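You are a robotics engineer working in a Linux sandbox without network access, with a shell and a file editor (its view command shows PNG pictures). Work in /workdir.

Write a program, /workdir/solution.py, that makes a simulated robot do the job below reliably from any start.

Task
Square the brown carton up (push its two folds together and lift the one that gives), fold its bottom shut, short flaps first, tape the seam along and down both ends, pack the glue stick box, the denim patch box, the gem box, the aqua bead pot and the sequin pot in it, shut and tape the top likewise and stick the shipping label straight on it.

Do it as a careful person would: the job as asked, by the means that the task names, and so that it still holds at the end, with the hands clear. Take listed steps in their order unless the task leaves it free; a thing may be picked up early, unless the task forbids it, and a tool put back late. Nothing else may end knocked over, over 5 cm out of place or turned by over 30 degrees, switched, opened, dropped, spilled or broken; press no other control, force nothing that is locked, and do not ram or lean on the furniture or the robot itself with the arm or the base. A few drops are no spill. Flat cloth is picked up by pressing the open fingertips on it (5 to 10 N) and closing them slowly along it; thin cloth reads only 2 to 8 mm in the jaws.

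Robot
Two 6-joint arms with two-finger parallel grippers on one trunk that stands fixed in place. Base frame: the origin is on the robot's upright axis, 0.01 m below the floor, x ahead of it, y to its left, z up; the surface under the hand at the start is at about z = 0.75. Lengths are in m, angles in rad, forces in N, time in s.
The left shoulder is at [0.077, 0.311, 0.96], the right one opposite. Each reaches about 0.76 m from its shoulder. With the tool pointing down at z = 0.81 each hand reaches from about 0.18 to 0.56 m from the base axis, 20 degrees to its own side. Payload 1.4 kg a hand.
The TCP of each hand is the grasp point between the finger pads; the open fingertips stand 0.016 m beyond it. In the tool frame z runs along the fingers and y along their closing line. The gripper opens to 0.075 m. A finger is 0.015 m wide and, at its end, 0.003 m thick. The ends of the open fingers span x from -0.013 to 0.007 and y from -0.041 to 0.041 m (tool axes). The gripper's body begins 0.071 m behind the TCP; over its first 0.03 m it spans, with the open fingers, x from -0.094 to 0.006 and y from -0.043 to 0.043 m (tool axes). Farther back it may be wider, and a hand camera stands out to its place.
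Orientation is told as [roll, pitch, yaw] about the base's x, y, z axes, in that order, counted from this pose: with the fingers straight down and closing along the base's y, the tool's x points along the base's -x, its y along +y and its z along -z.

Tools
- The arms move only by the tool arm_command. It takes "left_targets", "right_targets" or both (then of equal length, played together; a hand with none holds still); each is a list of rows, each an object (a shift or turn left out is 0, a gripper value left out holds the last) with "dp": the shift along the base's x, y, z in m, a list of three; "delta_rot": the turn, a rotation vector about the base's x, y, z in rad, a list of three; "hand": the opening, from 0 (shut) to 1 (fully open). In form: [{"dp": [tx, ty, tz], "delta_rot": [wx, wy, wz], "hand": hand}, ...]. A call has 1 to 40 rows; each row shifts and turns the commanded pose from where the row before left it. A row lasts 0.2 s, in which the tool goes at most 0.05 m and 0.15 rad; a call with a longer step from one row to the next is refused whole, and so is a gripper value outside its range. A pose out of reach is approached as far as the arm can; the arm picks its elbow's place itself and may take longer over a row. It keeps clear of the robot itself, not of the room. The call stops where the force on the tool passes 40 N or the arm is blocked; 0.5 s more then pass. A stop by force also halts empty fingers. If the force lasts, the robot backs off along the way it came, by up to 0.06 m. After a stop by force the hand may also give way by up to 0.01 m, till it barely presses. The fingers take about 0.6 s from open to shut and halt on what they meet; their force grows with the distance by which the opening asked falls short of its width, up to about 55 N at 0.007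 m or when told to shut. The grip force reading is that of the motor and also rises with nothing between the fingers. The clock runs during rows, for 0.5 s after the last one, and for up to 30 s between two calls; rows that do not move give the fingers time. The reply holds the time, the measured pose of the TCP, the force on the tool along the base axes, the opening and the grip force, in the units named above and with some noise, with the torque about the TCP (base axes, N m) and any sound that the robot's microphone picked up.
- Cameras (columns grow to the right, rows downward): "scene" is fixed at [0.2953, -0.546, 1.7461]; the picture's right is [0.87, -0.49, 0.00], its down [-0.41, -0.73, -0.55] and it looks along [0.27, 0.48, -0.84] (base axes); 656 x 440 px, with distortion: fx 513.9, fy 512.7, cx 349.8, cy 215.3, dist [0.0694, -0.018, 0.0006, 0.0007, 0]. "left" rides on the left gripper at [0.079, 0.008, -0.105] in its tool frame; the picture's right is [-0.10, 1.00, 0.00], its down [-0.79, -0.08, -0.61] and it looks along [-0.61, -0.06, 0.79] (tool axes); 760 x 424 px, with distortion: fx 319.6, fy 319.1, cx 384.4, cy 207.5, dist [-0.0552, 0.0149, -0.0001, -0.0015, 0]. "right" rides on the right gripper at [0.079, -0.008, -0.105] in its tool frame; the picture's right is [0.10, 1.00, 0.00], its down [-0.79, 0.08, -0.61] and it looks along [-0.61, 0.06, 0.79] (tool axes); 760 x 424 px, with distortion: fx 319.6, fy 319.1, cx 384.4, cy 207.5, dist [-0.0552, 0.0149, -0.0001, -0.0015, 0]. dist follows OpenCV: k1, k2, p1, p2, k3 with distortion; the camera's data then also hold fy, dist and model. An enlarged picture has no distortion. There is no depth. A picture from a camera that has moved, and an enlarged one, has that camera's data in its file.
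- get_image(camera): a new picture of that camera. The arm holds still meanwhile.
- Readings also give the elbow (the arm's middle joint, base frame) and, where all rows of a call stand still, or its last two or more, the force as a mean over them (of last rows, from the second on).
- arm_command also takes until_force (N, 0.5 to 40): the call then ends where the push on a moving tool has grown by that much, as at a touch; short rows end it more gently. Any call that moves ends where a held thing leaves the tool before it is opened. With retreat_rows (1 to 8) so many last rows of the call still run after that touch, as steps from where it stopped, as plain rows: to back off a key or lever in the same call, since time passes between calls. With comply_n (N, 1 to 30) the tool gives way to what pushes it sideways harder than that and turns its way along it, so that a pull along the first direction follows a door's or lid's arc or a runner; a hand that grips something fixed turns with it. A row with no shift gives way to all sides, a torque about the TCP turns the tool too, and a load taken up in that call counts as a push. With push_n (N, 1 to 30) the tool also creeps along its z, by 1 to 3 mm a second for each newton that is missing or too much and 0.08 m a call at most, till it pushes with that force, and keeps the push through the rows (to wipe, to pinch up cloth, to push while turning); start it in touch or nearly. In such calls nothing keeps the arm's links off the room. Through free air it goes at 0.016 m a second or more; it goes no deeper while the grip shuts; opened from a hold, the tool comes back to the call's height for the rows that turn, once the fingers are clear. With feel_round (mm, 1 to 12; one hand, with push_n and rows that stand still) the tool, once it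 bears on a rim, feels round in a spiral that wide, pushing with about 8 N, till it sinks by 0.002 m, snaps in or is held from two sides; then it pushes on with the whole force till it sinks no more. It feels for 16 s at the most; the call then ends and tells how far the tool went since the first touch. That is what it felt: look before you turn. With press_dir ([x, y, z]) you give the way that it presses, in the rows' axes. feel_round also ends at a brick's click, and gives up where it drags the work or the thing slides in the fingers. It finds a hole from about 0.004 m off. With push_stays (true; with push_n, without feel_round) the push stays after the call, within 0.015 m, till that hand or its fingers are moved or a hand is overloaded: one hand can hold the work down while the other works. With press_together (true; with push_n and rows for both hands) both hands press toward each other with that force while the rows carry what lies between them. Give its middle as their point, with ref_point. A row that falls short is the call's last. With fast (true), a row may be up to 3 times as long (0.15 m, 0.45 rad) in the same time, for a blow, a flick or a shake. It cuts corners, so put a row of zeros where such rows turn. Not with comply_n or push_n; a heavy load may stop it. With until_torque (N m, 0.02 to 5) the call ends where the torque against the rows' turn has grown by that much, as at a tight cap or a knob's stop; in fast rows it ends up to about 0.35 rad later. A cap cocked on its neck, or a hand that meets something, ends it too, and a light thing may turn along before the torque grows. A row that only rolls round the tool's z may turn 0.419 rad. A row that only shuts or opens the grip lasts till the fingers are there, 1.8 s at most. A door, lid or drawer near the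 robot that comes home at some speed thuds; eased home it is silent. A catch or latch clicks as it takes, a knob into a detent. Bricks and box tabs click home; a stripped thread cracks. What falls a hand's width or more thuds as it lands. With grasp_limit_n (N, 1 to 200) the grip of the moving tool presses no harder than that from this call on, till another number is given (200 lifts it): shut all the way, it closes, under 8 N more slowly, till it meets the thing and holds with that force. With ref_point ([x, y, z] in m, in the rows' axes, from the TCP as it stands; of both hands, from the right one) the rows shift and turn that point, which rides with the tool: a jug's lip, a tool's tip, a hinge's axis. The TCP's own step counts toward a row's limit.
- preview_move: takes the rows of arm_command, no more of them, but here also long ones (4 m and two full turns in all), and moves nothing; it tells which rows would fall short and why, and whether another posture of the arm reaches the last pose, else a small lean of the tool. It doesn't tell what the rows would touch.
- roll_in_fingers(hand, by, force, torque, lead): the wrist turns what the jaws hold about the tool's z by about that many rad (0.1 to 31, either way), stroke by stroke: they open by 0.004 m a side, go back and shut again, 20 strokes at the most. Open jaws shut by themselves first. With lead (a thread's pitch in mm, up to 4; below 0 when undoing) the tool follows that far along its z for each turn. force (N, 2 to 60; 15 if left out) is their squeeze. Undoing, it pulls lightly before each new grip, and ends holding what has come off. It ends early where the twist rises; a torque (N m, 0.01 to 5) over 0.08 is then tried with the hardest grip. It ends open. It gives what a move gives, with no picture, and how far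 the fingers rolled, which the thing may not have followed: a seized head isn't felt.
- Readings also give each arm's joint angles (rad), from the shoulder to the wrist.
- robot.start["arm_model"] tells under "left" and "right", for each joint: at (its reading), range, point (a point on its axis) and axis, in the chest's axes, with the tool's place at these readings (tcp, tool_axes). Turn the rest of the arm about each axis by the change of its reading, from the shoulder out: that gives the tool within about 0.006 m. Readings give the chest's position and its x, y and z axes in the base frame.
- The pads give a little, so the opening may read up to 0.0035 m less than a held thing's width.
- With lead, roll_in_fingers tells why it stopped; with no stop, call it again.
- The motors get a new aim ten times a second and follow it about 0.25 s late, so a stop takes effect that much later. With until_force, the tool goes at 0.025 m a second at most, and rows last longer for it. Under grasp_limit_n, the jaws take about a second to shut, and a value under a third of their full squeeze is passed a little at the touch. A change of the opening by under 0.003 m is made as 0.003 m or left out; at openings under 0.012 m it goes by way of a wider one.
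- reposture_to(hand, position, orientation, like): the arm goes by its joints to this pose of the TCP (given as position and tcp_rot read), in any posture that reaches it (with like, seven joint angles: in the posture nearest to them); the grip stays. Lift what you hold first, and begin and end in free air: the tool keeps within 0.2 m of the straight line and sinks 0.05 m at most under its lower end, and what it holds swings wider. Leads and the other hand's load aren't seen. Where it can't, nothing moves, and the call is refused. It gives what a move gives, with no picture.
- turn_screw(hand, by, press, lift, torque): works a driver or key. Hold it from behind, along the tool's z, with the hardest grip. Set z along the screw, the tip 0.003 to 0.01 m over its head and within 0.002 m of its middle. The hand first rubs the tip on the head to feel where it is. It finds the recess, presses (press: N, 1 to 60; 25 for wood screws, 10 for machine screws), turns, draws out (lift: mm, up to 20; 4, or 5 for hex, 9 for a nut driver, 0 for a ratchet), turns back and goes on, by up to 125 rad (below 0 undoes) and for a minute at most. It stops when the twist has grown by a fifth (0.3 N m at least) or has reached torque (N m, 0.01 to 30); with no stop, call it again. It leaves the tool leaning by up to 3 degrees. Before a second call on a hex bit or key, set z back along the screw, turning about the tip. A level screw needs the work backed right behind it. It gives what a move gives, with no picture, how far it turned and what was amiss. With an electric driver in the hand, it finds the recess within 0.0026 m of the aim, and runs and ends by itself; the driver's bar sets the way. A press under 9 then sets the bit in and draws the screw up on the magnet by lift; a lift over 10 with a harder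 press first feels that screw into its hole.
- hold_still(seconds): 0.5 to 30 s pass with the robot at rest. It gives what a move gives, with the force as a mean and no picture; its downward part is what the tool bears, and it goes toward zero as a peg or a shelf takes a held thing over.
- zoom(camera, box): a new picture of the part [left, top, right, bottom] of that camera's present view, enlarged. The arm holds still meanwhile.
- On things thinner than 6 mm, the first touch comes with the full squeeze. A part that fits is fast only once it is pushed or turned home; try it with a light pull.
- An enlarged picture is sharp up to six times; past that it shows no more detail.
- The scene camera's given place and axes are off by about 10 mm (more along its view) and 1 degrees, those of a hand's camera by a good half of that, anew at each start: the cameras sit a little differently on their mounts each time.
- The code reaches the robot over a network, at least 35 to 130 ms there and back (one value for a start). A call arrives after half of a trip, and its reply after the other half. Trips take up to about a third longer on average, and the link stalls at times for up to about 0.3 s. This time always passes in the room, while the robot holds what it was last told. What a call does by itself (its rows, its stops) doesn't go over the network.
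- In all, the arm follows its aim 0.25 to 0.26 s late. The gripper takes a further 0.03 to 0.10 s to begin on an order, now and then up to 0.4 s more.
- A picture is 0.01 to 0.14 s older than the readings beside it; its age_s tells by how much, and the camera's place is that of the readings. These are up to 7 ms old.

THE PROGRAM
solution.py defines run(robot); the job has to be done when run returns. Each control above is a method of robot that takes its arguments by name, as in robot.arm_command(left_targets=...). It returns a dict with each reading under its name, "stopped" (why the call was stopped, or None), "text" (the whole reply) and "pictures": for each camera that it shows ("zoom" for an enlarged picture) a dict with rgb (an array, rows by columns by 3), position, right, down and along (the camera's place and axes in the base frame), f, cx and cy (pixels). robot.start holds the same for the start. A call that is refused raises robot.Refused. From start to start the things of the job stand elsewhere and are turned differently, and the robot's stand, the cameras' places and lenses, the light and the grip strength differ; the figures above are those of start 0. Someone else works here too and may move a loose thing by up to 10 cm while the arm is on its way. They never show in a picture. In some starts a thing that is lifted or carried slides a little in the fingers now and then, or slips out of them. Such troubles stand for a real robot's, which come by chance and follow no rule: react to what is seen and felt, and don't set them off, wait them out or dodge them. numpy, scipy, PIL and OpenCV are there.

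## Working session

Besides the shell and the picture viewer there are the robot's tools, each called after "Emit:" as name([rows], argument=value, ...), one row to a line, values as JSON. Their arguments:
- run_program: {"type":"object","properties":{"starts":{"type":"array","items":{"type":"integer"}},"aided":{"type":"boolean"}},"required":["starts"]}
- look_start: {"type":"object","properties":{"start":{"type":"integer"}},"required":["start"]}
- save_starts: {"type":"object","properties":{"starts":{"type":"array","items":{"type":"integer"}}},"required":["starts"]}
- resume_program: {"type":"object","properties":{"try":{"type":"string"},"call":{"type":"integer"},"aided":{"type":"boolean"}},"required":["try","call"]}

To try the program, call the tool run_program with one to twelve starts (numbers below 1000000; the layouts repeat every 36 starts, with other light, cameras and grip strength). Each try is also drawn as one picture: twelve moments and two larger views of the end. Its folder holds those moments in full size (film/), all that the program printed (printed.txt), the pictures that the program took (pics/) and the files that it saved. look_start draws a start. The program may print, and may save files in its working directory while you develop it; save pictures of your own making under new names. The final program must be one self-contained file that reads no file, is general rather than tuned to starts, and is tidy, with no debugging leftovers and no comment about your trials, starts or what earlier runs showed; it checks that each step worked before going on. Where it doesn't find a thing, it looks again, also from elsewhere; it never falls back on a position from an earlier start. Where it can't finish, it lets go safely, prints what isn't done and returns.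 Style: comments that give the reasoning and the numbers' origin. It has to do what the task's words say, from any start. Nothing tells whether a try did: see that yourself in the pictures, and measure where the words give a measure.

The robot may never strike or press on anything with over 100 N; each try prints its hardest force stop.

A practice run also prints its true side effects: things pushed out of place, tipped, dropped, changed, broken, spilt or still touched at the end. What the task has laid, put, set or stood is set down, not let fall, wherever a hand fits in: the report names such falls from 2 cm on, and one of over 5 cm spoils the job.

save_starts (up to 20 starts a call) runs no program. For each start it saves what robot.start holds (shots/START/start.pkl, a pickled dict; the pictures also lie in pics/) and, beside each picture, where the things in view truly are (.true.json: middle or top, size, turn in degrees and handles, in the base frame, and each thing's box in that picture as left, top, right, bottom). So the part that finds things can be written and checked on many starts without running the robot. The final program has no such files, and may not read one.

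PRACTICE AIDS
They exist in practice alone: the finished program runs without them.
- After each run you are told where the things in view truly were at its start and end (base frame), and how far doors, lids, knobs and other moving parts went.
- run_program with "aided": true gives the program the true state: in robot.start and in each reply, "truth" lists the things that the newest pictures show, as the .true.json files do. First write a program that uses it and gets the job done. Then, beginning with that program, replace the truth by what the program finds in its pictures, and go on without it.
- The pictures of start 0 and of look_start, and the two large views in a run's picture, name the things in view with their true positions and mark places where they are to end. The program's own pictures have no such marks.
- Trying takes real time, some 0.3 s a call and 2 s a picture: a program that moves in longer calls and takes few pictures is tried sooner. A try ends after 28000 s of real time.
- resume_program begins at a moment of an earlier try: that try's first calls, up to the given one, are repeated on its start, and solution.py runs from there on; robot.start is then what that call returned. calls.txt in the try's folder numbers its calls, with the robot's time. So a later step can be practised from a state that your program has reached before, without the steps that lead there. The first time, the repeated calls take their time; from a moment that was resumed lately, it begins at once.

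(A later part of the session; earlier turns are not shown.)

View /workdir/dev/m.png

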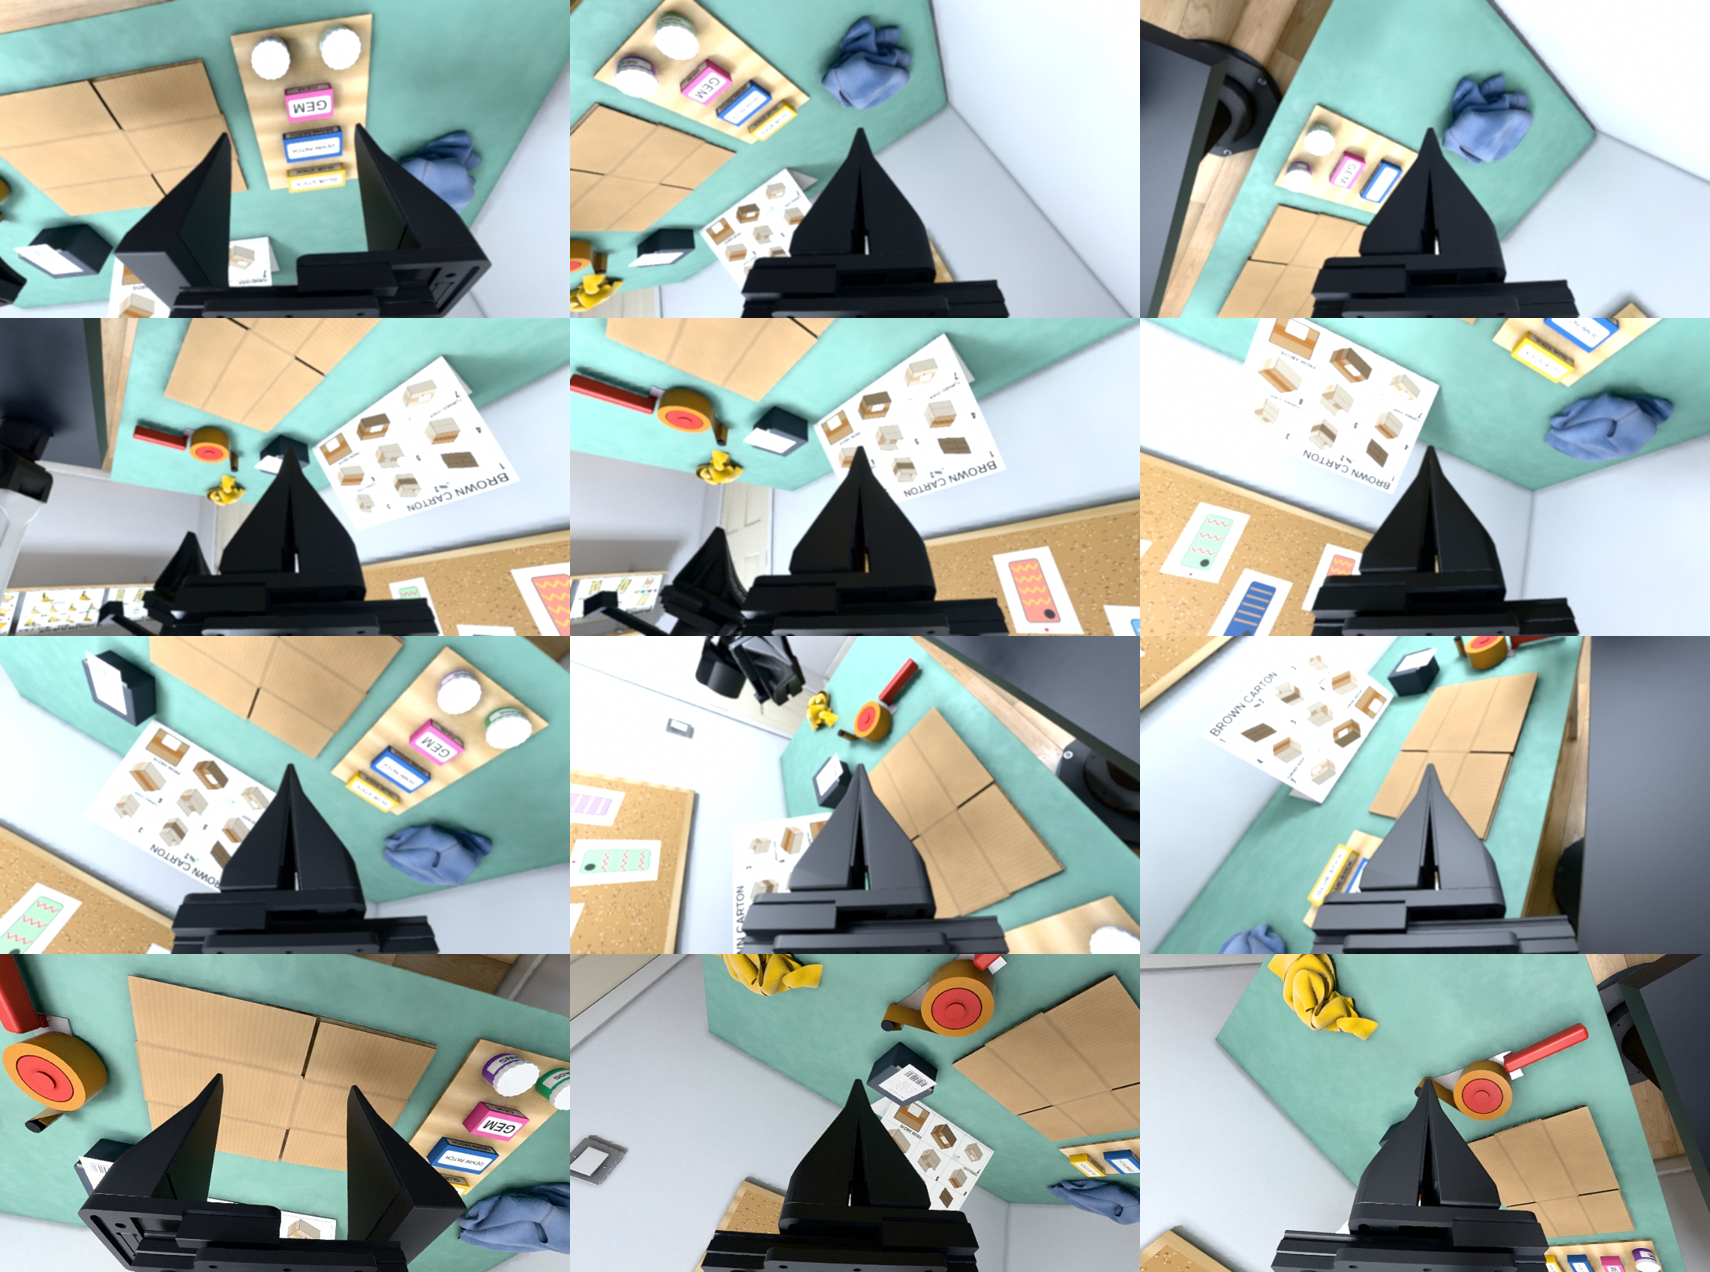

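```bash
cd /workdir && cat dev/k95_main.py && cat dev/k85_pack.py
```

```text
# ----------------------------------------------------------------------------
# The job
# ----------------------------------------------------------------------------
def taping_wish(x, y, yaw):
    """The left hand fits beside the gun only with the seam at a slant, which grows with the carton's place to the left."""
    return ((x - 0.445) / 0.03) ** 2 + ((y + 0.05) / 0.06) ** 2 + ((yaw - 54 - 120 * y) / 7) ** 2


def rate_closing(bench):
    folded = bench.carton.sheared(np.pi / 2).changed(flaps={(bench.carton.up, SHORT_WALLS): 85 * DEG})
    return rate_taping(bench.supposing(carton=folded)) + plan_tuck(bench.supposing(carton=folded))[0]


def make_room_for_folding(bench, depth, enough):
    if plan_fold(bench, depth)[0] > enough:
        bring_carton(bench, bench.carton.up, lambda there: plan_fold(there, depth)[0], wish_to_stay(bench))


# A short flap that is more than some 15 degrees short of level jams the long flaps, but the right one is held down for them.
LEAST_FOLD = 72, 60


def are_folded(carton, end, degrees):
    """Whether the left and the right short flap are beyond an angle, or one for each."""
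    return (carton.flaps[end, list(carton.left_to_right(SHORT_WALLS).values())] / DEG > degrees).all()


def fold_short_flaps(bench, end):
    if bench.carton.up is None:
        square_up(bench)
    bring_carton(bench, end, lambda there: min(plan_fold(there, 125 * DEG)[0], 4) + rate_closing(there), taping_wish)
    for depth, enough in ((125, 77), (130, 77), (130, 74), (None, LEAST_FOLD)):
        if are_folded(bench.carton, end, enough):
            return
        require(depth, "a short flap springs back")
        make_room_for_folding(bench, depth * DEG, 3)
        if depth > 125 and bench.carton.flaps[end, SHORT_WALLS].min() < 15 * DEG:  # it has run against a long flap's edge
            bend_flaps(bench, [dict(zip(SIDES, LONG_WALLS[::order])) for order in (1, -1)], APART)
        # Pushed by fingertips, the open tube would shear until its short flaps stand between the long ones.
        for wall in SHORT_WALLS if end == BOTTOM else ():
            if bench.carton.flaps[end, wall] < 15 * DEG:
                bend_flaps(bench, [{side: wall} for side in SIDES], INWARD)
        make_room_for_folding(bench, depth * DEG, 4.5)
        fold_pair(bench, depth * DEG)


def shut_long_flaps(bench, end):
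    if bench.carton.flaps[end, LONG_WALLS].max() < 20 * DEG and not are_folded(bench.carton, end, LEAST_FOLD):
        fold_short_flaps(bench, end)
    bring_carton(bench, end, rate_closing, taping_wish)
    for wall in LONG_WALLS:
        if (angle := bench.carton.flaps[end, wall] / DEG) < -15:
            bend_flaps(bench, [{side: wall} for side in SIDES], (*np.linspace(angle, 25, 4)[1:], 0))
    fold_long_flaps(bench)
    require(bench.carton.flaps[end, LONG_WALLS].min() > 40 * DEG, "a long flap stayed up")


def tape(bench, end):
    if bench.carton.up != end or bench.carton.flaps[end, LONG_WALLS].min() < 40 * DEG:
        shut_long_flaps(bench, end)
    if rate_taping(bench) > 4:
        bring_carton(bench, None, rate_taping, taping_wish)
    tape_seam(bench)


JOB = [("finding the things", survey), ("laying the tape gun ready", park_gun), ("squaring the carton up", square_up),
       ("folding the short bottom flaps", lambda bench: fold_short_flaps(bench, BOTTOM)),
       ("folding the long bottom flaps", lambda bench: shut_long_flaps(bench, BOTTOM)),
       ("taping the bottom", lambda bench: tape(bench, BOTTOM)), ("turning the carton over", roll_over), ("packing", pack),
       ("folding the short top flaps", lambda bench: fold_short_flaps(bench, TOP)),
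       ("folding the long top flaps", lambda bench: shut_long_flaps(bench, TOP)),
       ("taping the top", lambda bench: tape(bench, TOP)), ("sticking the label on", stick_label)]
TIDYING = "putting the tape gun back", return_gun
TRIES = 7  # for each step; packing alone has five things that may slip or be moved


@contextlib.contextmanager
def reporting(what):
    """Whatever goes wrong, a failed check, a refusal or a fit without data, the hands still have to be brought to safety."""
    try:
        yield
    except Exception as trouble:
        print(f"While {what}: {trouble}.")


def back_off(bench):
    """Stop pushing, put back what is held, let go and bring both hands to rest, as far as that goes."""
    arms = bench.arms
    for side in SIDES:
        with reporting("easing off"):
            arms.press({side: ZERO})
        arms.anchor(side)
        with contextlib.suppress(Failed):
            bench.check_hold(side)
    for side in sorted(SIDES, key=lambda side: side in bench.held):
        with reporting("letting go"):
            if not len(bench.load[side]):
                arms.jaws({side: min(arms.opening(side) + 0.03, FULL_OPENING) if arms.opening(side) > 0.001 else 0.01})
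            bench.withdraw(side)
        with reporting("backing off"):
            if side in bench.held:
                bench.set_down(side, bench.held[side][2])
            bench.rest(side)


def look_again(bench):
    """After a mishap, see how the carton stands and where anything that was lost has got to."""
    require(not bench.held, "a hand is still full")
    find_carton(bench)
    if GUN not in bench.places:
        find(bench, GUN, *bench.last_ways[GUN])
    for name in set(ITEM_OF) - set(ITEMS):  # one that has tipped over is easily mistaken, and may roll
        bench.places.pop(name, None)
    if set(ITEMS) - set(map(ITEM_OF.get, bench.places)) - bench.packed:
        take_stock(bench)


def attempt(bench, what, step):
    bench.arms.berth = 0.0
    for again in range(TRIES):
        with reporting(what):
            if again and step is not survey:
                look_again(bench)
            step(bench)
            return True
        back_off(bench)
    return False


def run(robot):
    bench = Bench(robot)
    left_over = list(itertools.dropwhile(lambda step: attempt(bench, *step), JOB))
    if bench.gun_home is not None and not attempt(bench, *TIDYING):
        left_over.append(TIDYING)
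    back_off(bench)
    # What slips over the open carton tumbles to where the jaws don't fit round it, so it is left there.
    not_done = [f"setting the {name} down (it lies as it fell)" for name in sorted(bench.slipped)] + [what for what, _ in left_over]
    print("Not done: " + ", ".join(not_done) + "." if not_done else "The carton is packed, taped and labelled.")


# ----------------------------------------------------------------------------
# Packing
# ----------------------------------------------------------------------------
ITEM_GRIP = 12.0  # many times their weight, yet gentle on thin card and plastic
# Two rows along the carton. The fingers' roots leave no room to set anything nearer to a long wall.
SLOTS = {"aqua bead pot": (-0.087, -0.034), "gem box": (-0.074, 0.036), "sequin pot": (-0.03, -0.034),
         "glue stick box": (0.03, 0.037), "denim patch box": (0.056, -0.033)}


def carton_floor(bench):
    return Pose(vec(*bench.carton.lid.p[:2], bench.table + 2 * CARD), bench.carton.lid.R)


def opening_for(name):
    return min(ITEM_SIZES[name][1] + 0.026, FULL_OPENING)


def slanted(grips, angles, opening):
    """The jaws may close at a slant, since the thing rights itself; the lower fingertip has to stay over the ground."""
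    return grips.turned(angles[:, None] * EX).shifted(np.outer(np.maximum(TIP[2] + 0.002 + opening / 2 * np.abs(angles) - grips.p[:, 2], 0), EZ))


def item_grips(bench, name, steepest, choices):
    """Ways to pick a thing up, each with each of some other `choices`: the hand's pose, the grip, its lean, the choice and the cost."""
    long, wide, high = ITEM_SIZES[name]
    turn, lean, slant, along, choice = grid(
        np.arange(0, 360, 20 if long == wide else 180) * DEG, np.arange(-20, steepest + 1, 5) * DEG,
        np.linspace(-1, 1, 7) * (12 if "pot" in name else 18) * DEG, [0] if "pot" in name else np.linspace(-1, 1, 7) * (long / 2 - 0.014), choices)
    grips = Pose(vec(along, 0, max(0.02, high - 0.012)), down(0, lean))
    picks = bench.places[name] @ planar(0, 0, 0, turn) @ slanted(grips, slant, opening_for(name))
    return picks, grips, lean, choice, (slant / 0.2) ** 2 + (along / 0.04) ** 2 + lean**2


def plan_packing(bench, name):
    wide, (x, y), floor = ITEM_SIZES[name][1], SLOTS[ITEM_OF[name]], carton_floor(bench)
    pick, grip, lean, inward, cost = item_grips(bench, name, 40, vec(3, 8, 13) * DEG)
    put = floor @ planar(x, y, 0, np.pi) @ slanted(grip, -np.sign(y) * inward, wide)
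    # On the way in, hand and camera keep to the middle; up there the arm reaches only with a leaning hand, the more so the farther off.
    root = floor.inv() @ ARM_ROOT[LEFT]
    least, aside = np.interp(length(root[:2]), (0.46, 0.57), (0.3, 0.7)), 0.6 * unit(root)[1]
    entry = [floor @ Pose(vec(-0.09 * np.sin(a), -0.07 * b, z), down(np.pi, a, b))
             for a, b, z in ((np.maximum(lean, least + 0.3), aside, 0.215), (np.maximum(lean, least), 0.6 * aside, 0.11))]
    strokes = stacked([pick.shifted(0.05 * EZ), pick, *entry, put.shifted(0.04 * EZ), put], 1)
    # The camera has to stay on the inner side of the short flap, or else its bracket would shove the carton along.
    flap = bench.carton.flap_frames()[TOP, bench.carton.left_to_right(SHORT_WALLS)[LEFT]]
    cost = cost + (inward / 0.25) ** 2 + excess((flap.inv() @ put @ bench.mounts[LEFT]).p[:, 2], 0.01, -0.01)
    score, plan = bench.weigh({LEFT: (strokes, cost)}, {LEFT: [opening_for(name) - 0.01] * 2 + [wide - 0.01] * 4},
                              touched=(CARTON, name, BOARD), alone=True)
    return score, (plan,)


def plan_fetching(bench, name):
    """Scored plan for moving a thing to a free place within easy reach, wholly on the board or wholly off it."""
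    x, y, yaw = grid(np.arange(0.3, 0.55, 0.015), np.arange(0.1, 0.55, 0.015), np.arange(-60, 91, 30) * DEG)
    points = planar(x, y, bench.table, yaw)[:, None] @ border(*ITEM_SIZES[name][:2], 0)
    off_board = bench.things([BOARD]).distance(points)
    on_board = off_board.max(1) < 0.001
    places = planar(x, y, bench.table + BOARD_HEIGHT * on_board, yaw)
    costs = (((x - 0.42) / 0.08) ** 2 + ((y - 0.36) / 0.2) ** 2 + 0.2 * yaw**2 + crowding(bench.without(name).without(BOARD), points, 0.04)
             + excess(bench.carton.boxes().distance(points).min(1), 0.12, -0.03) + footing(bench, places.p + 0.03 * EX))
    place = places[np.where(on_board | (off_board.min(1) > 0.025), costs, np.inf).argmin()]
    pick, grip, _, turn, cost = item_grips(bench, name, 60, (0, np.pi))
    put = place @ planar(0, 0, 0, turn) @ grip
    strokes = stacked([pick.shifted(0.05 * EZ), pick, put.shifted(0.05 * EZ), put], 1)
    score, plan = bench.weigh({LEFT: (strokes, cost)}, {LEFT: opening_for(name) - 0.01}, touched=(name, BOARD), alone=True)
    return score, (plan, place)


def rate_putting(bench, name):
    """How well a thing would go in, if it lay within easy reach."""
    return plan_packing(bench.supposing(places={name: planar(0.42, 0.38, bench.table + 0.05, np.pi / 2)}), name)[0]


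def rate_packing(bench):
    score, (_, bent) = plan_bend(bench, bench.carton.left_to_right(SHORT_WALLS), OUTWARD)
    return score + sum(rate_putting(bench.supposing(carton=bent), item) for item in ITEMS) / 2


def packing_wish(x, y, yaw):
    return ((x - 0.42) / 0.05) ** 2 + (y / 0.08) ** 2 + ((yaw - 40) / 30) ** 2


def move_item(bench, name, what, make_plan):
    """Take a thing and set it down as the plan says, and go back the way that the hand came. Returns the plan's details."""
    arms, wide = bench.arms, ITEM_SIZES[name][1]
    plan, *details = approach(bench, name, f"{what} the {name}", lambda: [make_plan(bench, name)], opening_for(name))
    stroke = plan[LEFT]
    bench.take(LEFT, name, stroke[1], wide - 0.001, ITEM_GRIP)
    bench.travel({LEFT: stroke[2]})
    arms.move({LEFT: stroke[2:-1]}, speed=0.06)
    arms.settle(LEFT, tolerance=0.003, tries=2)
    arms.move({LEFT: stroke[-1]}, speed=0.04)
    bench.check_hold(LEFT)
    require(arms.pose(LEFT).p[2] - stroke[-1].p[2] < 0.045, f"the {name} did not go down")
    bench.forget_hold(LEFT)
    arms.jaws({LEFT: wide + 0.008})
    arms.move({LEFT: stroke[-2:1:-1]}, speed=0.08)
    return details


def draw_nearer(bench, name):
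    """Hook the shut fingertips behind a thing that is too far to grip, and pull it toward the left arm."""
    def plans():
        place, (long, wide, high) = bench.places[name], ITEM_SIZES[name]
        out = unit((place.p - ARM_ROOT[LEFT]) * (1, 1, 0))
        out = out if long == wide else place.R[:, 1] * np.sign(place.R[:, 1] @ out)
        tips = place.p + np.outer(wide / 2 + vec(0.025, 0.025, -0.085, -0.075), out) + np.outer(0.009 + vec(0.05, 0, 0, 0.05), EZ)
        cost = tilt(ATTITUDES) ** 2 + 2 * dot(ATTITUDES[..., 0], out) ** 2 + excess(overhang(ATTITUDES, -out), 0.55, 0.2)
        score, plan = bench.weigh({LEFT: (Pose(tips, ATTITUDES[:, None]) @ Pose(-TIP), cost)}, {LEFT: 0}, touched=(name, BOARD), alone=True)
        return [(score, (plan,))]

    stroke = approach(bench, name, f"reach the {name}", plans, 0)[0][LEFT]
    bench.arms.settle(LEFT)
    for pose in stroke[1:]:
        bench.arms.move({LEFT: pose}, speed=0.04)
    find(bench, name, stroke[2].p)


def pack_item(bench, name):
    """Where the thing is hard to get at, the carton is first carried away from it or the thing is brought nearer."""
    def awkwardness():
        return plan_packing(bench, name)[0] - rate_putting(bench, name)

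    if bench.carton.boxes().distance(bench.places[name].p) < 0.12 and awkwardness() > 4 or rate_putting(bench, name) > HOPELESS / 2:
        bring_carton(bench, TOP, lambda there: plan_packing(there, name)[0] + rate_packing(there), packing_wish)
    if awkwardness() > 4 and plan_fetching(bench, name)[0] > 4:
        draw_nearer(bench, name)
    if awkwardness() > max(plan_fetching(bench, name)[0] + 1, 3):
        bench.places[name], = move_item(bench, name, "fetch", plan_fetching)
    move_item(bench, name, "pack", plan_packing)
    bench.packed.add(ITEM_OF[name])
    find_carton(bench)


def shown_inside(bench, items):
    """Those of the items that show in the carton: by their colour or, the upright pots in the order given, by a lid."""
    floor, cell = carton_floor(bench), 0.002
    view, = bench.look(floor.p, {RIGHT: EZ}, 0.36)
    bench.arms.jaws({RIGHT: 0})  # for a second picture, of what the open fingers hide
    second, = bench.views(RIGHT)
    pixels = view.project(floor @ vec(np.arange(-LONG / 2, LONG / 2, cell)[:, None], np.arange(-SHORT / 2, SHORT / 2, cell), 0.03))
    first, second = [(sample(each.colours, pixels, HIDDEN), sample(each.rgb[..., 1], pixels, 0)) for each in (view, second)]
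    seen, light = np.where(first[0] == HIDDEN, second, first)
    seen[(seen == ORANGE) & (light > 1.6 * np.median(light[seen & CARDBOARD > 0]))] = YELLOW  # the walls' brown light tints it
    seen[ndimage.binary_opening(seen == TABLETOP, np.ones((7, 7)))] = GREEN  # the aqua pot's glossy base is as pale as the table
    coloured = {item: ndimage.binary_opening(seen & colour > 0, np.ones((2, 2))) for item, colour in ITEM_COLOURS.items()}
    boxes = np.any([cv2.morphologyEx(np.uint8(mask), cv2.MORPH_CLOSE, np.ones((25, 25))) for mask in coloured.values()], 0)
    pale = ndimage.binary_opening((seen & (PALE | MIXED) > 0) & ~boxes, np.ones((5, 5)))
    # A disc 0.034 wide fits into a lid, but not into a box's white field.
    disc = cv2.getStructuringElement(cv2.MORPH_ELLIPSE, (17, 17))
    wide = cv2.morphologyEx(cv2.medianBlur(np.uint8(seen & (PALE | MIXED | HIDDEN) > 0), 5), cv2.MORPH_OPEN, disc)
    lids = (pale & wide).sum() * cell**2 / (np.pi * 0.024**2)
    shown = [item for item in items if coloured[item].sum() > 60]  # an eighth of a box's rim
    return shown + [item for item in items if "pot" in item and item not in shown][:int(lids + 0.7)]


def take_stock(bench):
    """Look into the carton, and on the table for whatever is neither there nor in a known place."""
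    gone = sorted(set(ITEMS) - set(map(ITEM_OF.get, bench.places)), key=lambda item: item not in bench.packed)
    inside = shown_inside(bench, gone)
    bench.packed.update(inside)
    for item in set(gone) - set(inside):
        spots = np.linspace(*bench.last_ways[item], 3)[:2]
        views = sum((look_about(bench, near, eyes, 0.6) for near in spots for eyes in VIEWPOINTS), [])
        if locate(bench, [item + how for how in WAYS_TO_LIE], views, spots[1], 0.5):
            name, place = bench.places.popitem()
            bench.packed.add(item)
            if (np.abs(carton_floor(bench).inv() @ place.p)[:2] > (LONG / 2, SHORT / 2)).any():
                bench.places[name] = place
                bench.packed.remove(item)


def pack(bench):
    if not bench.packed:
        bring_carton(bench, TOP, rate_packing, packing_wish)
    if bench.carton.flaps[TOP, SHORT_WALLS].max() > -12 * DEG:
        # The hand with its camera is nearly as long as the carton, so the short flaps have to make way.
        bend_flaps(bench, [bench.carton.left_to_right(SHORT_WALLS)], OUTWARD)
    while waiting := [name for name in bench.places if name in ITEM_OF]:
        pack_item(bench, min(waiting, key=lambda name: plan_packing(bench, name)[0]))
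    take_stock(bench)
    require(bench.packed == set(ITEMS), "not all things are in the carton")
```

```bash
cd /workdir && cat dev/k50_bench.py; cat dev/build.py; sed -n 1,40p dev/feas.py
```

```text
# ----------------------------------------------------------------------------
# The bench: what is known about the table, and moves that respect it
# ----------------------------------------------------------------------------
REST = {side: Pose((0.27, -MIRROR[side] * 0.46, 1.02), down(0, 15 * DEG)) for side in SIDES}


def leverage(name, pose):
    """Where a hand that holds a thing pushes, and with what force and where it holds it up. Only the tape gun's weight counts."""
    return (pose @ ROLLER, (GUN_WEIGHT * EZ, pose @ GUN_CENTRE)) if name == GUN else (TIP, (ZERO, ZERO))


class Bench:
    def __init__(self, robot):
        self.robot, self.arms = robot, Arms(robot)
        self.mounts = {side: read_pose(robot.start, side).inv() @ camera_pose(robot.start["pictures"][side], side) for side in SIDES}
        self.mount_errors, self.gains = dict.fromkeys(SIDES, Pose()), {}
        self.table, self.carton = 0.75, None
        self.places = {}  # pose of each thing in SHAPES that stands on the table
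        # Until the table has been surveyed, all that is low over it or far back counts as taken.
        self.clutter = Boxes.spanning((0.15, 1.2, -1, 1, 0.7, 0.845), (0.56, 1.2, -1, 1, 0.7, 1.05))
        self.edge = Pose()  # on the table's front edge, x pointing across the table
        self.load = {side: NO_BALLS for side in SIDES}
        self.gun_home, self.packed = None, set()
        self.long_flaps_handled = np.zeros(2, bool)  # at the bottom and at the top
        self.last_ways = {}  # for each thing, the ends of the way that a hand last took it
        self.slipped = set()  # what has slipped from a hand and not been picked up since
        self.label_grip = None  # the right fingertips' pose on the label while they hold it
        self.held = {}  # for each loaded hand: the thing's name, its pose in the hand and the place that it came from

    def supposing(self, **changes):
        other = copy.copy(self)
        vars(other).update(changes)
        return other

    def without(self, thing):
        return self.supposing(places={name: place for name, place in self.places.items() if name != thing})

    def view(self, side):
        picture = self.robot.get_image(camera=side)["pictures"][side]
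        reading = {side: camera_pose(picture, side) @ self.mounts[side].inv()}
        view = View(picture, side, {k: self.arms.joints(k, reading.get(k)) for k in SIDES}, {k: self.arms.opening(k) for k in SIDES},
                    self.mounts[side] @ self.mount_errors[side])
        if side in self.gains:
            name_colours(view, self.gains[side])
        return view

    def views(self, *sides):
        self.wait(0.5)  # a picture is up to 0.14 s older than its readings, so the arms have to be at rest
        return [self.view(side) for side in sides or SIDES]

    def look(self, at, eyes, distance):
        """Views of a point, each hand's from about the direction that `eyes` gives for it."""
        azimuth, elevation, far, roll = grid(np.arange(0, 360, 20) * DEG, np.arange(15, 90, 10) * DEG, (0.8, 1, 1.2), np.arange(-180, 180, 20) * DEG)
        out = vec(np.cos(azimuth) * np.cos(elevation), np.sin(azimuth) * np.cos(elevation), np.sin(elevation))
        # The point is to show above the fingers, which fill much of the picture's lower half.
        cameras = Pose(at + out * distance * far[:, None], axes(-out, np.cross(EZ, out)) @ rot(EZ, roll) @ rot(EX, -0.2))
        options = {}
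        for side, eye in eyes.items():
            tools = cameras @ (self.mounts[side] @ self.mount_errors[side]).inv()
            detour = length(arm_posture(side, tools)[0] - arm_posture(side, self.arms.aim[side])[0])
            options[side] = tools[:, None], (10 * (1 - out @ unit(eye)) + 10 * (far - 1) ** 2 + 0.15 * detour
                                             + excess(self.obstacles().distance(tools.p), 0.09, -0.02))
        openings = {side: self.arms.width[side] if len(self.load[side]) else FULL_OPENING for side in eyes}
        self.travel(step_of(self.choose("look at the work", options, openings), 0), openings)
        return self.views(*eyes)

    def slab(self):
        return Boxes.spanning((0.15, 1.2, -1, 1, self.table - 0.1, self.table))

    def things(self, names):
        return sum((SHAPES[name].at(self.places[name]) for name in names if name in self.places), Boxes())

    def obstacles(self):
        return self.clutter + self.things(self.places) + self.slab() + (self.carton.boxes() if self.carton else Boxes())

    def arm(self, side, opening=None, push=None):
        """An arm as it is now, or with another opening or push."""
        point, burden = leverage(*self.held.get(side, (None, None))[:2])
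        return Arm(side, self.arms.width[side] if opening is None else opening, self.load[side],
                   [(self.arms.push[side] if push is None else push, point), burden], self.arms.berth)

    def free_air(self, side, opening=None):
        return Space(self.arm(side, opening), self.obstacles(), other=self.arm(OTHER[side]).at(self.arms.aim[OTHER[side]]))

    def weigh(self, options, openings, cartons=None, touched=(CARTON,), alone=False, pushes=()):
        """Score and plan: the best stroke for each hand in `options` (strokes and their costs), the hands keeping clear of each other.

        `openings` and `pushes` hold for whole strokes or step by step. `cartons` lists the carton's boxes step by step, and
        `touched` names what the fingertips may meet. With `alone`, the other hand will be out of the way.
        """
        steps = next(iter(options.values()))[0].shape[1]
        work, avoid = self.slab() + self.things(touched), self.clutter + self.things(set(self.places) - set(touched))
        scenes = [(avoid, work + boxes) if CARTON in touched else (avoid + boxes, work) for boxes in cartons or [self.carton.boxes()] * steps]
        openings, pushes = {**self.arms.width, **openings}, {**self.arms.push, **dict(pushes)}
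        arms = {side: [self.arm(side, *state) for state in zip(np.broadcast_to(openings[side], steps), np.broadcast_to(pushes[side], (steps, 3)))]
                for side in SIDES}

        def best(side, beside):
            others = [None] * steps if beside is None else map(Arm.at, arms[OTHER[side]], beside)
            index, score = best_stroke([Space(arm, *scene, other) for arm, scene, other in zip(arms[side], scenes, others)], *options[side])
            return options[side][0][index], score

        plans = []
        for first in options:
            second = OTHER[first]
            stroke, score = best(first, None if alone or second in options else [self.arms.aim[second]] * steps)
            plans.append((score, {first: stroke}))
            if second in options:
                answer, more = best(second, stroke)
                plans[-1] = score + more, {first: stroke, second: answer}
        return min(plans, key=lambda scored: scored[0])

    def decide(self, what, plans):
        score, plan = min(plans, key=lambda scored: scored[0])
        if score >= HOPELESS:
            raise Failed(f"there is no way to {what}")
        return plan

    def choose(self, what, *args, **kwargs):
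        return self.decide(what, [self.weigh(*args, **kwargs)])

    def travel(self, goals, widths=None):
        """Bring the hands to their goals through free air, one after the other. Jaws shut beforehand and open afterwards."""
        arms = self.arms
        for side, goal in goals.items():
            width = (widths or {}).get(side, arms.width[side])
            if width < arms.width[side]:
                arms.jaws({side: width})
            space = self.free_air(side)
            if OTHER[side] in list(goals)[1:] and Space(space.arm, Boxes(), other=space.other).spare(arm_posture(side, goal)[0]) < 0.01:
                self.rest(OTHER[side])
                space = self.free_air(side)
            with contextlib.suppress(Failed):
                arms.move({side: space.route(arms.aim[side], goal)})
            self.check_hold(side)
            if length(arms.aim[side].p - goal.p) > 1e-4 or (arms.pose(side).gap(goal) > (0.012, 0.06)).any():
                arms.anchor(side)
                arms.move({side: space.route(arms.aim[side], goal)})
                self.check_hold(side)
            if width > arms.width[side]:
                arms.jaws({side: width})

    def check_hold(self, side):
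        """Jaws that have lost what they held run shut."""
        if side in self.held and self.arms.opening(side) < 0.015:
            name = self.forget_hold(side)
            self.slipped.add(ITEM_OF.get(name, name))
            raise Failed(f"the {name} is no longer in the {side} hand")

    def note_hold(self, side, name, pose, origin):
        self.held[side], self.load[side] = (name, pose, origin), SHAPES[name].at(pose).balls()
        self.arms.point[side], self.arms.burden[side] = leverage(name, pose)
        self.slipped.discard(ITEM_OF.get(name, name))

    def forget_hold(self, side):
        self.load[side], (self.arms.point[side], self.arms.burden[side]) = NO_BALLS, leverage(None, None)
        name, _, origin = self.held.pop(side)
        self.last_ways[ITEM_OF.get(name, name)] = origin.p, self.arms.aim[side].p
        return name

    def take(self, side, name, at, width, force):
        """From just above it, grip a thing where it is `width` wide, and lift it."""
        self.arms.move({side: self.arms.aim[side].toward(at, 0.4)}, speed=0.06)
        self.arms.settle(side)
        self.arms.move({side: at}, speed=0.05)
        self.arms.jaws({side: 0}, grasp_limit_n=force)
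        require(-0.005 < self.arms.opening(side) - width < 0.006, f"the jaws missed the {name}")
        origin = self.places.pop(name)
        self.note_hold(side, name, at.inv() @ origin, origin)
        self.arms.move({side: at.shifted(0.045 * EZ)}, speed=0.06)
        self.check_hold(side)

    def set_down(self, side, place):
        at = place @ self.held[side][1].inv()
        self.travel({side: at.shifted(0.04 * EZ)})
        self.arms.move({side: at}, speed=0.05)
        self.places[self.forget_hold(side)] = place
        self.arms.press({side: ZERO})
        self.arms.jaws({side: self.arms.opening(side) + 0.025})
        self.arms.move({side: at @ Pose(-0.06 * EZ)}, speed=0.1)

    def touch_table(self, goals):
        """Set the fingertips on the table under their goals. Returns the shifts by which it is higher than the pictures said."""
        low = {side: goal.shifted((self.table - 0.004 - (goal @ TIP)[2]) * EZ) for side, goal in goals.items()}
        self.arms.move({side: pose.shifted(0.022 * EZ) for side, pose in low.items()}, speed=0.06)
        self.arms.settle(*goals, tolerance=0.003, tries=3)
        self.arms.move(low, speed=0.04)
        return {side: np.clip((self.arms.pose(side) @ TIP)[2] - self.table, -0.004, 0.006) * EZ for side in goals}

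    def withdraw(self, side):
        """Draw a hand straight away from whatever it is at, upward or backward."""
        here = self.arms.aim[side]
        ways = unit(np.vstack([vec(*grid(*[(-1, 0, 1)] * 3)) + 0.6 * (EZ - here.R[:, 2]), EZ, -here.R[:, 2]]))
        strokes = here.shifted(ways[:, None] * np.linspace(0.01, 0.06, 6)[:, None])
        space = self.free_air(side, self.arms.opening(side))
        q, room = arm_posture(side, strokes)
        if space.spare(arm_posture(side, here)[0]) < 0.01:
            spare = np.minimum(space.spare(q), 0.01)
            merit = spare.mean(1) + 3 * spare.min(1) + np.minimum(room.min(1), 0) + 0.005 * ways @ (EZ - here.R[:, 2])
            self.arms.move({side: strokes[merit.argmax()]}, speed=0.06)

    def rest(self, *sides):
        self.travel({side: REST[side] for side in sides or SIDES})

    def wait(self, seconds):
        for part in np.diff(np.linspace(0, seconds, int(seconds // 30) + 2)):
            self.arms.reply = self.robot.hold_still(seconds=float(part))


def step_of(plan, index):
    return {side: stroke[index] for side, stroke in plan.items()}


# Joint angles in degrees, mirrored for the two arms. Between them the views cover the whole table, and
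# they show the well-textured back of the room with each joint near both ends of its travel.
SURVEY = DEG * np.array([
    (-40, -10, 95, 65, 75, -60), (-30, 0, 85, 75, 95, -75), (30, 0, 80, 75, 80, -15), (20, 20, 55, 75, 80, -15),
    (25, 10, 65, 75, 95, 55), (25, -5, 95, 70, 80, 60), (5, 0, 105, 70, 20, 55), (-40, 0, 150, 70, 15, 35),
    (-40, -20, 155, -10, 25, -45), (-35, -15, 150, -35, 65, -40), (50, -15, 150, -15, 130, 10),
    (30, 10, 160, -65, 120, -100), (45, -20, 125, 60, 145, -95), (0, -10, 100, 60, 130, 0)])


def calibrate(bench):
    """Look round with both hands and measure the errors of their readings. Returns the corrected views and the features seen."""
    arms, views = bench.arms, []

    def assume(errors):
        for side, error in zip(SIDES, errors):
            arms.sent[side] = arms.sent[side].shifted(error[12:] - ROOT_SHIFT[side])
            JOINT_ZERO[side], bench.mount_errors[side], ROOT_SHIFT[side] = error[:6], nudge(error[6:12]), error[12:]
            arms.aim[side] = arms.pose(side)

    assume(np.zeros((2, len(ARM_ERROR))))
    bench.rest()
    for q in SURVEY:
        bench.travel({side: tool_pose(side, q) for side in SIDES}, dict.fromkeys(SIDES, 0))
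        views += bench.views()
    errors, features = adjust_bundle(views, bench.mounts)
    assume(errors)
    for view in views:
        view.joints = {side: q + JOINT_ZERO[side] for side, q in view.joints.items()}
        view.pose = tool_pose(view.side, view.joints[view.side]) @ bench.mounts[view.side] @ bench.mount_errors[view.side]
    return views, features
import sys,glob,pickle,json,os
exp=sys.argv[1]
src=''.join(open(f).read() for f in sorted(glob.glob('/workdir/dev/k[0-9]*.py')))
res=None;n=0;sc=None
START=int(sys.argv[2]); KNOWN={}
for f in glob.glob(f'/workdir/shots/{START%36}/pics/*.true.json'):
    d=json.load(open(f))
    for t in (d if isinstance(d,list) else d.get('things',d)): KNOWN[t['name']]=t
for f in glob.glob(f'/workdir/runs/019_start{START}/hist.pkl'):
    for h in pickle.load(open(f,'rb')):
        for t in h.get('truth') or []: KNOWN[t['name']]=t
TABLE=KNOWN['glue stick box']['foot_top_z'][0]-0.008
if len(sys.argv)>3:
    d=glob.glob(f'/workdir/runs/{int(sys.argv[3]):03d}_start{START}*')[0]; n=int(sys.argv[4])
    H=[h for h in pickle.load(open(d+'/hist.pkl','rb')) if h['n']<=n]
    truth={}
    for h in H:
        for t in h.get('truth') or []: truth[t['name']]=t
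    rep=[h for h in H if 'left_position' in h][-1]
    st=pickle.load(open(d+'/states.pkl','rb')).get(n)
    res=pickle.dumps({**{k:H[-1][k] for k in ('aim','sent','going','trim','push','wanted','offset','width','point','burden','root') if k in H[-1]},'reply':rep,'truth':truth,'state':st})
    s=int(os.path.basename(d).split('start')[1].split('_')[0])
    f=d+'/pics/000_scene.json'
    sc=json.load(open(f if os.path.exists(f) else f'/workdir/shots/{s}/pics/000_scene.json'))
    print('resume',os.path.basename(d),n)
src+=f"\nRESUME={res!r}\nRESUME_N={n}\nSCENE0={sc!r}\nSTART={START}\nKNOWN={KNOWN!r}\nTABLE={TABLE}\n"+open('/workdir/dev/devlib.py').read()+'\n'+''.join(open('/workdir/dev/'+e).read() for e in exp.split(','))
open('/workdir/solution.py','w').write(src)
compile(src,'solution.py','exec')
import glob,pickle,sys,numpy as np
from multiprocessing import Pool
src=''.join(open(f).read() for f in sorted(glob.glob('/workdir/dev/k[0-9]*.py')))
src=src.replace('np.linspace(-1, 1, 7) * (12 if "pot" in name else 18) * DEG','np.linspace(-1, 1, 9) * SL * DEG'); SL=float(sys.argv[1])
exec(src)
def unplain(o):
    if isinstance(o, tuple) and len(o) == 3 and isinstance(o[0], str) and o[0] == 'OBJ':
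        x = object.__new__(globals()[o[1]]); vars(x).update(unplain(o[2])); return x
    if isinstance(o, dict): return {k: unplain(v) for k, v in o.items()}
    if isinstance(o, (list, tuple)): return type(o)(unplain(v) for v in o)
    return o
def load(run,n):
    S=pickle.load(open(f'/workdir/runs/{run}/states.pkl','rb')); n=max(k for k in S if k<=n)
    H=[h for h in pickle.load(open(f'/workdir/runs/{run}/hist.pkl','rb')) if h['n']<=n and 'left_position' in h][-1]
    class R: start=H
    b=object.__new__(Bench); vars(b).update(unplain(S[n])); b.robot=R; b.arms=Arms(R); return b
b=load('083_start3013',676); b.places={k:v for k,v in b.places.items() if k not in ITEM_OF}
def f(a):
    name,x,y,yaw=a
    return plan_packing(b.supposing(places={**b.places,name:carton_floor(b)@planar(x,y,0,yaw*DEG)}),name)[0]
if __name__=='__main__':
  with Pool(4) as P:
    for name,yaw,xs,ys in (('sequin pot',0,(-.095,-.05,0,.05,.095),(-.061,-.045,0,.045,.061)),('sequin pot (on its side)',0,(-.095,0,.095),(-.061,-.045,0,.045,.061)),('gem box',0,(-.08,0,.08),(-.061,-.045,0,.045,.061)),('gem box',30,(-.07,0,.07),(-.045,-.02,0,.02,.045)),('gem box',60,(-.07,0,.07),(-.04,-.02,0,.02,.04)),('gem box',90,(0,),(-.04,-.02,0,.02,.04))):
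        print(name,yaw); print(np.round(np.reshape(P.map(f,[(name,x,y,yaw) for x in xs for y in ys]),(len(xs),-1)),1))
```

```bash
cd /workdir && dev/J "LAST=0; SUBST=False; TRIES=1" 0
```

```text
(no output)
```

Emit:
run_program(starts=[3037], aided=true)

```text
start 3037: the program ran to its end; ended at 273 s after 144 calls; force stops 0; side effects: none; picture: runs/088_start3037/film.png
truly, at the start (base frame, m): brown carton middle [0.418, 0.033, 0.732], turned -94.0 degrees; glue stick box middle [0.547, 0.284, 0.751], turned -94.0 degrees; brown carton inside top [0.374, 0.036, 0.819], turned -94.0 degrees; denim patch box middle [0.468, 0.29, 0.75], turned -94.0 degrees; gem box middle [0.386, 0.296, 0.752], turned -94.0 degrees; aqua bead pot middle [0.312, 0.347, 0.758], turned -94.0 degrees; sequin pot middle [0.305, 0.257, 0.758], turned -94.0 degrees; shipping label middle [0.595, -0.327, 0.806], turned -94.0 degrees; brown carton back bottom flap middle [0.312, -0.13, 0.742], turned to 0.0 degrees (shut 90.0, open 0.0); brown carton front bottom flap middle [0.325, 0.04, 0.732], turned to 0.0 degrees (shut 90.0, open 0.0); brown carton left bottom flap middle [0.331, 0.074, 0.739], turned to 0.0 degrees (shut 90.0, open 0.0); brown carton right bottom flap middle [0.313, -0.165, 0.735], turned to -0.0 degrees (shut 90.0, open 0.0); brown carton back wall middle [0.405, -0.137, 0.742], turned to 178.0 degrees (shut 90.0, open 0.0); brown carton left wall middle [0.421, 0.068, 0.739], turned to 2.0 degrees (shut 90.0, open 0.0); brown carton right wall middle [0.403, -0.172, 0.735], turned to 2.0 degrees (shut 90.0, open 0.0); order board middle [0.428, 0.293, 0.735], turned -94.0 degrees
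truly, at the end (base frame, m): brown carton middle [0.418, 0.033, 0.732], turned -94.0 degrees; glue stick box middle [0.547, 0.284, 0.751], turned -94.0 degrees; brown carton inside top [0.374, 0.036, 0.819], turned -94.0 degrees; denim patch box middle [0.468, 0.29, 0.75], turned -94.0 degrees; gem box middle [0.386, 0.296, 0.752], turned -94.0 degrees; aqua bead pot middle [0.312, 0.347, 0.758], turned -94.0 degrees; sequin pot middle [0.305, 0.257, 0.758], turned -94.0 degrees; shipping label middle [0.595, -0.327, 0.806], turned -94.0 degrees; red tape gun middle [0.366, -0.379, 0.76], turned -4.0 degrees; order board middle [0.428, 0.293, 0.735], turned -94.0 degrees; brown carton right bottom flap middle [0.313, -0.165, 0.735], turned to -0.0 degrees (shut 90.0, open 0.0); brown carton right wall middle [0.403, -0.172, 0.735], turned to 2.0 degrees (shut 90.0, open 0.0); brown carton back bottom flap middle [0.312, -0.13, 0.742], turned to 0.0 degrees (shut 90.0, open 0.0); denim shorts middle [0.625, 0.517, 0.764], its own corners (two of the hem, then the upper outer ends) [[0.611, 0.473, 0.732], [0.741, 0.472, 0.732], [0.748, 0.576, 0.736], [0.602, 0.613, 0.733]], the middle of its top edge [0.702, 0.532, 0.732], 18% lying open; brown carton back wall middle [0.405, -0.137, 0.742], turned to 178.0 degrees (shut 90.0, open 0.0); label feeder middle [0.621, -0.329, 0.768], turned -94.0 degrees
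truly, parts that move: brown carton back bottom flap turns from 90 (shut) to 0 (open) degrees: 0 at the start, 0 to 0 on the way, 0 at the end; brown carton front bottom flap turns from 90 (shut) to 0 (open) degrees: 0 at the start, 0 to 0 on the way, 0 at the end; brown carton left bottom flap turns from 90 (shut) to 0 (open) degrees: 0 at the start, 0 to 0 on the way, 0 at the end; brown carton right bottom flap turns from 90 (shut) to 0 (open) degrees: -0 at the start, -0 to -0 on the way, -0 at the end; brown carton back wall turns from 90 (shut) to 0 (open) degrees: 178 at the start, 178 to 178 on the way, 178 at the end; brown carton left wall turns from 90 (shut) to 0 (open) degrees: 2 at the start, 2 to 2 on the way, 2 at the end; brown carton right wall turns from 90 (shut) to 0 (open) degrees: 2 at the start, 2 to 2 on the way, 2 at the end; brown carton back top flap turns from 90 (shut) to 0 (open) degrees: 0 at the start, 0 to 0 on the way, 0 at the end
```

```bash
cd /workdir && cp dev/final_087.py solution.py; cat runs/088_start3037/printed.txt | cut -c1-200 | head -50; ls runs/088_start3037; ls dev/t_*.py; grep -n "class DevBench" -A45 dev/devlib.py | cut -c1-220
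```

```text
calls.txt
events.pkl
film
film.png
hist.pkl
log.txt
pics
printed.txt
solution.py
states.pkl
views.pkl
dev/t_inside.py
163:class DevBench(Bench):
164-    def __init__(self, robot, arms):
165-        if getattr(robot, 'saved', None): self.robot = robot; vars(self).update(unplain(robot.saved))
166-        else: Bench.__init__(self, robot)
167-        self.arms = arms
168-        robot.state_fn = lambda: plain({k: v for k, v in vars(self).items() if k not in ('robot', 'arms', 'eyes')})
169-    def view(self, side):
170-        v = Bench.view(self, side); r = self.robot
171-        VIEWLOG.append(dict(n=r.n, tag=TAG[0], side=side, q=v.joints[side], pose=plain(v.pose), truth={k: r.truth[k] for k in r.seen}, opening={s: self.arms.opening(s) for s in SIDES}, other=self.arms.joints(OTHER[si
172-        return v
173-    def take_truth(self):
174-            robot = self.robot
175-            self.table = robot.table
176-            self.places = {n: true_place(robot, n) for n in SHAPES if n in robot.truth or n in (FEEDER, BOARD) or (n == GUN and 'red tape gun' in robot.truth)}
177-            x = robot.truth['shipping label']['centre'][0]
178-            self.clutter = Boxes.spanning((x + 0.04, x + 0.3, -0.2, 0.3, self.table, self.table + 0.27))
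179-            robot.seen = set(robot.truth); self.carton = true_carton(robot)
180-    def decide(self, what, plans):
181-        sc = min(float(p[0]) for p in plans)
182-        if not what.startswith('look') or sc > 6: log('>' if sc > 3 else '-', what, round(sc, 1))
183-        plan = Bench.decide(self, what, plans)
184-        if not what.startswith('look'):
185-            for side, s in (plan if isinstance(plan, dict) else plan[0]).items(): log('-    ', side, 'margin', margin(side, s).min().round(2), describe(s.R[0]), '->', describe(s.R[-1]))
186-        return plan
187-    def see_carton(self, size=0.28):
188-        if ISDRY: return
189-        peek(self.robot, self.carton.middle.p, size)
190-        was = self.carton; self.carton = true_carton(self.robot, was); d = was.middle.inv() @ self.carton.middle
191-        log('  carton', self.carton.middle.p, 'moved', np.round(1000 * (self.carton.middle.p - was.middle.p)), np.round(was.middle.turn_to(self.carton.middle) / DEG), 'corner', round(self.carton.corner / DEG, 1), np.
192-def standing(x, y, yaw, up):
193-    """middle pose; yaw = heading of the long side's normal"""
194-    return Pose((x, y, 0), rot(EZ, yaw) @ rot(EY, np.pi / 2 if up == BOTTOM else -np.pi / 2))
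```

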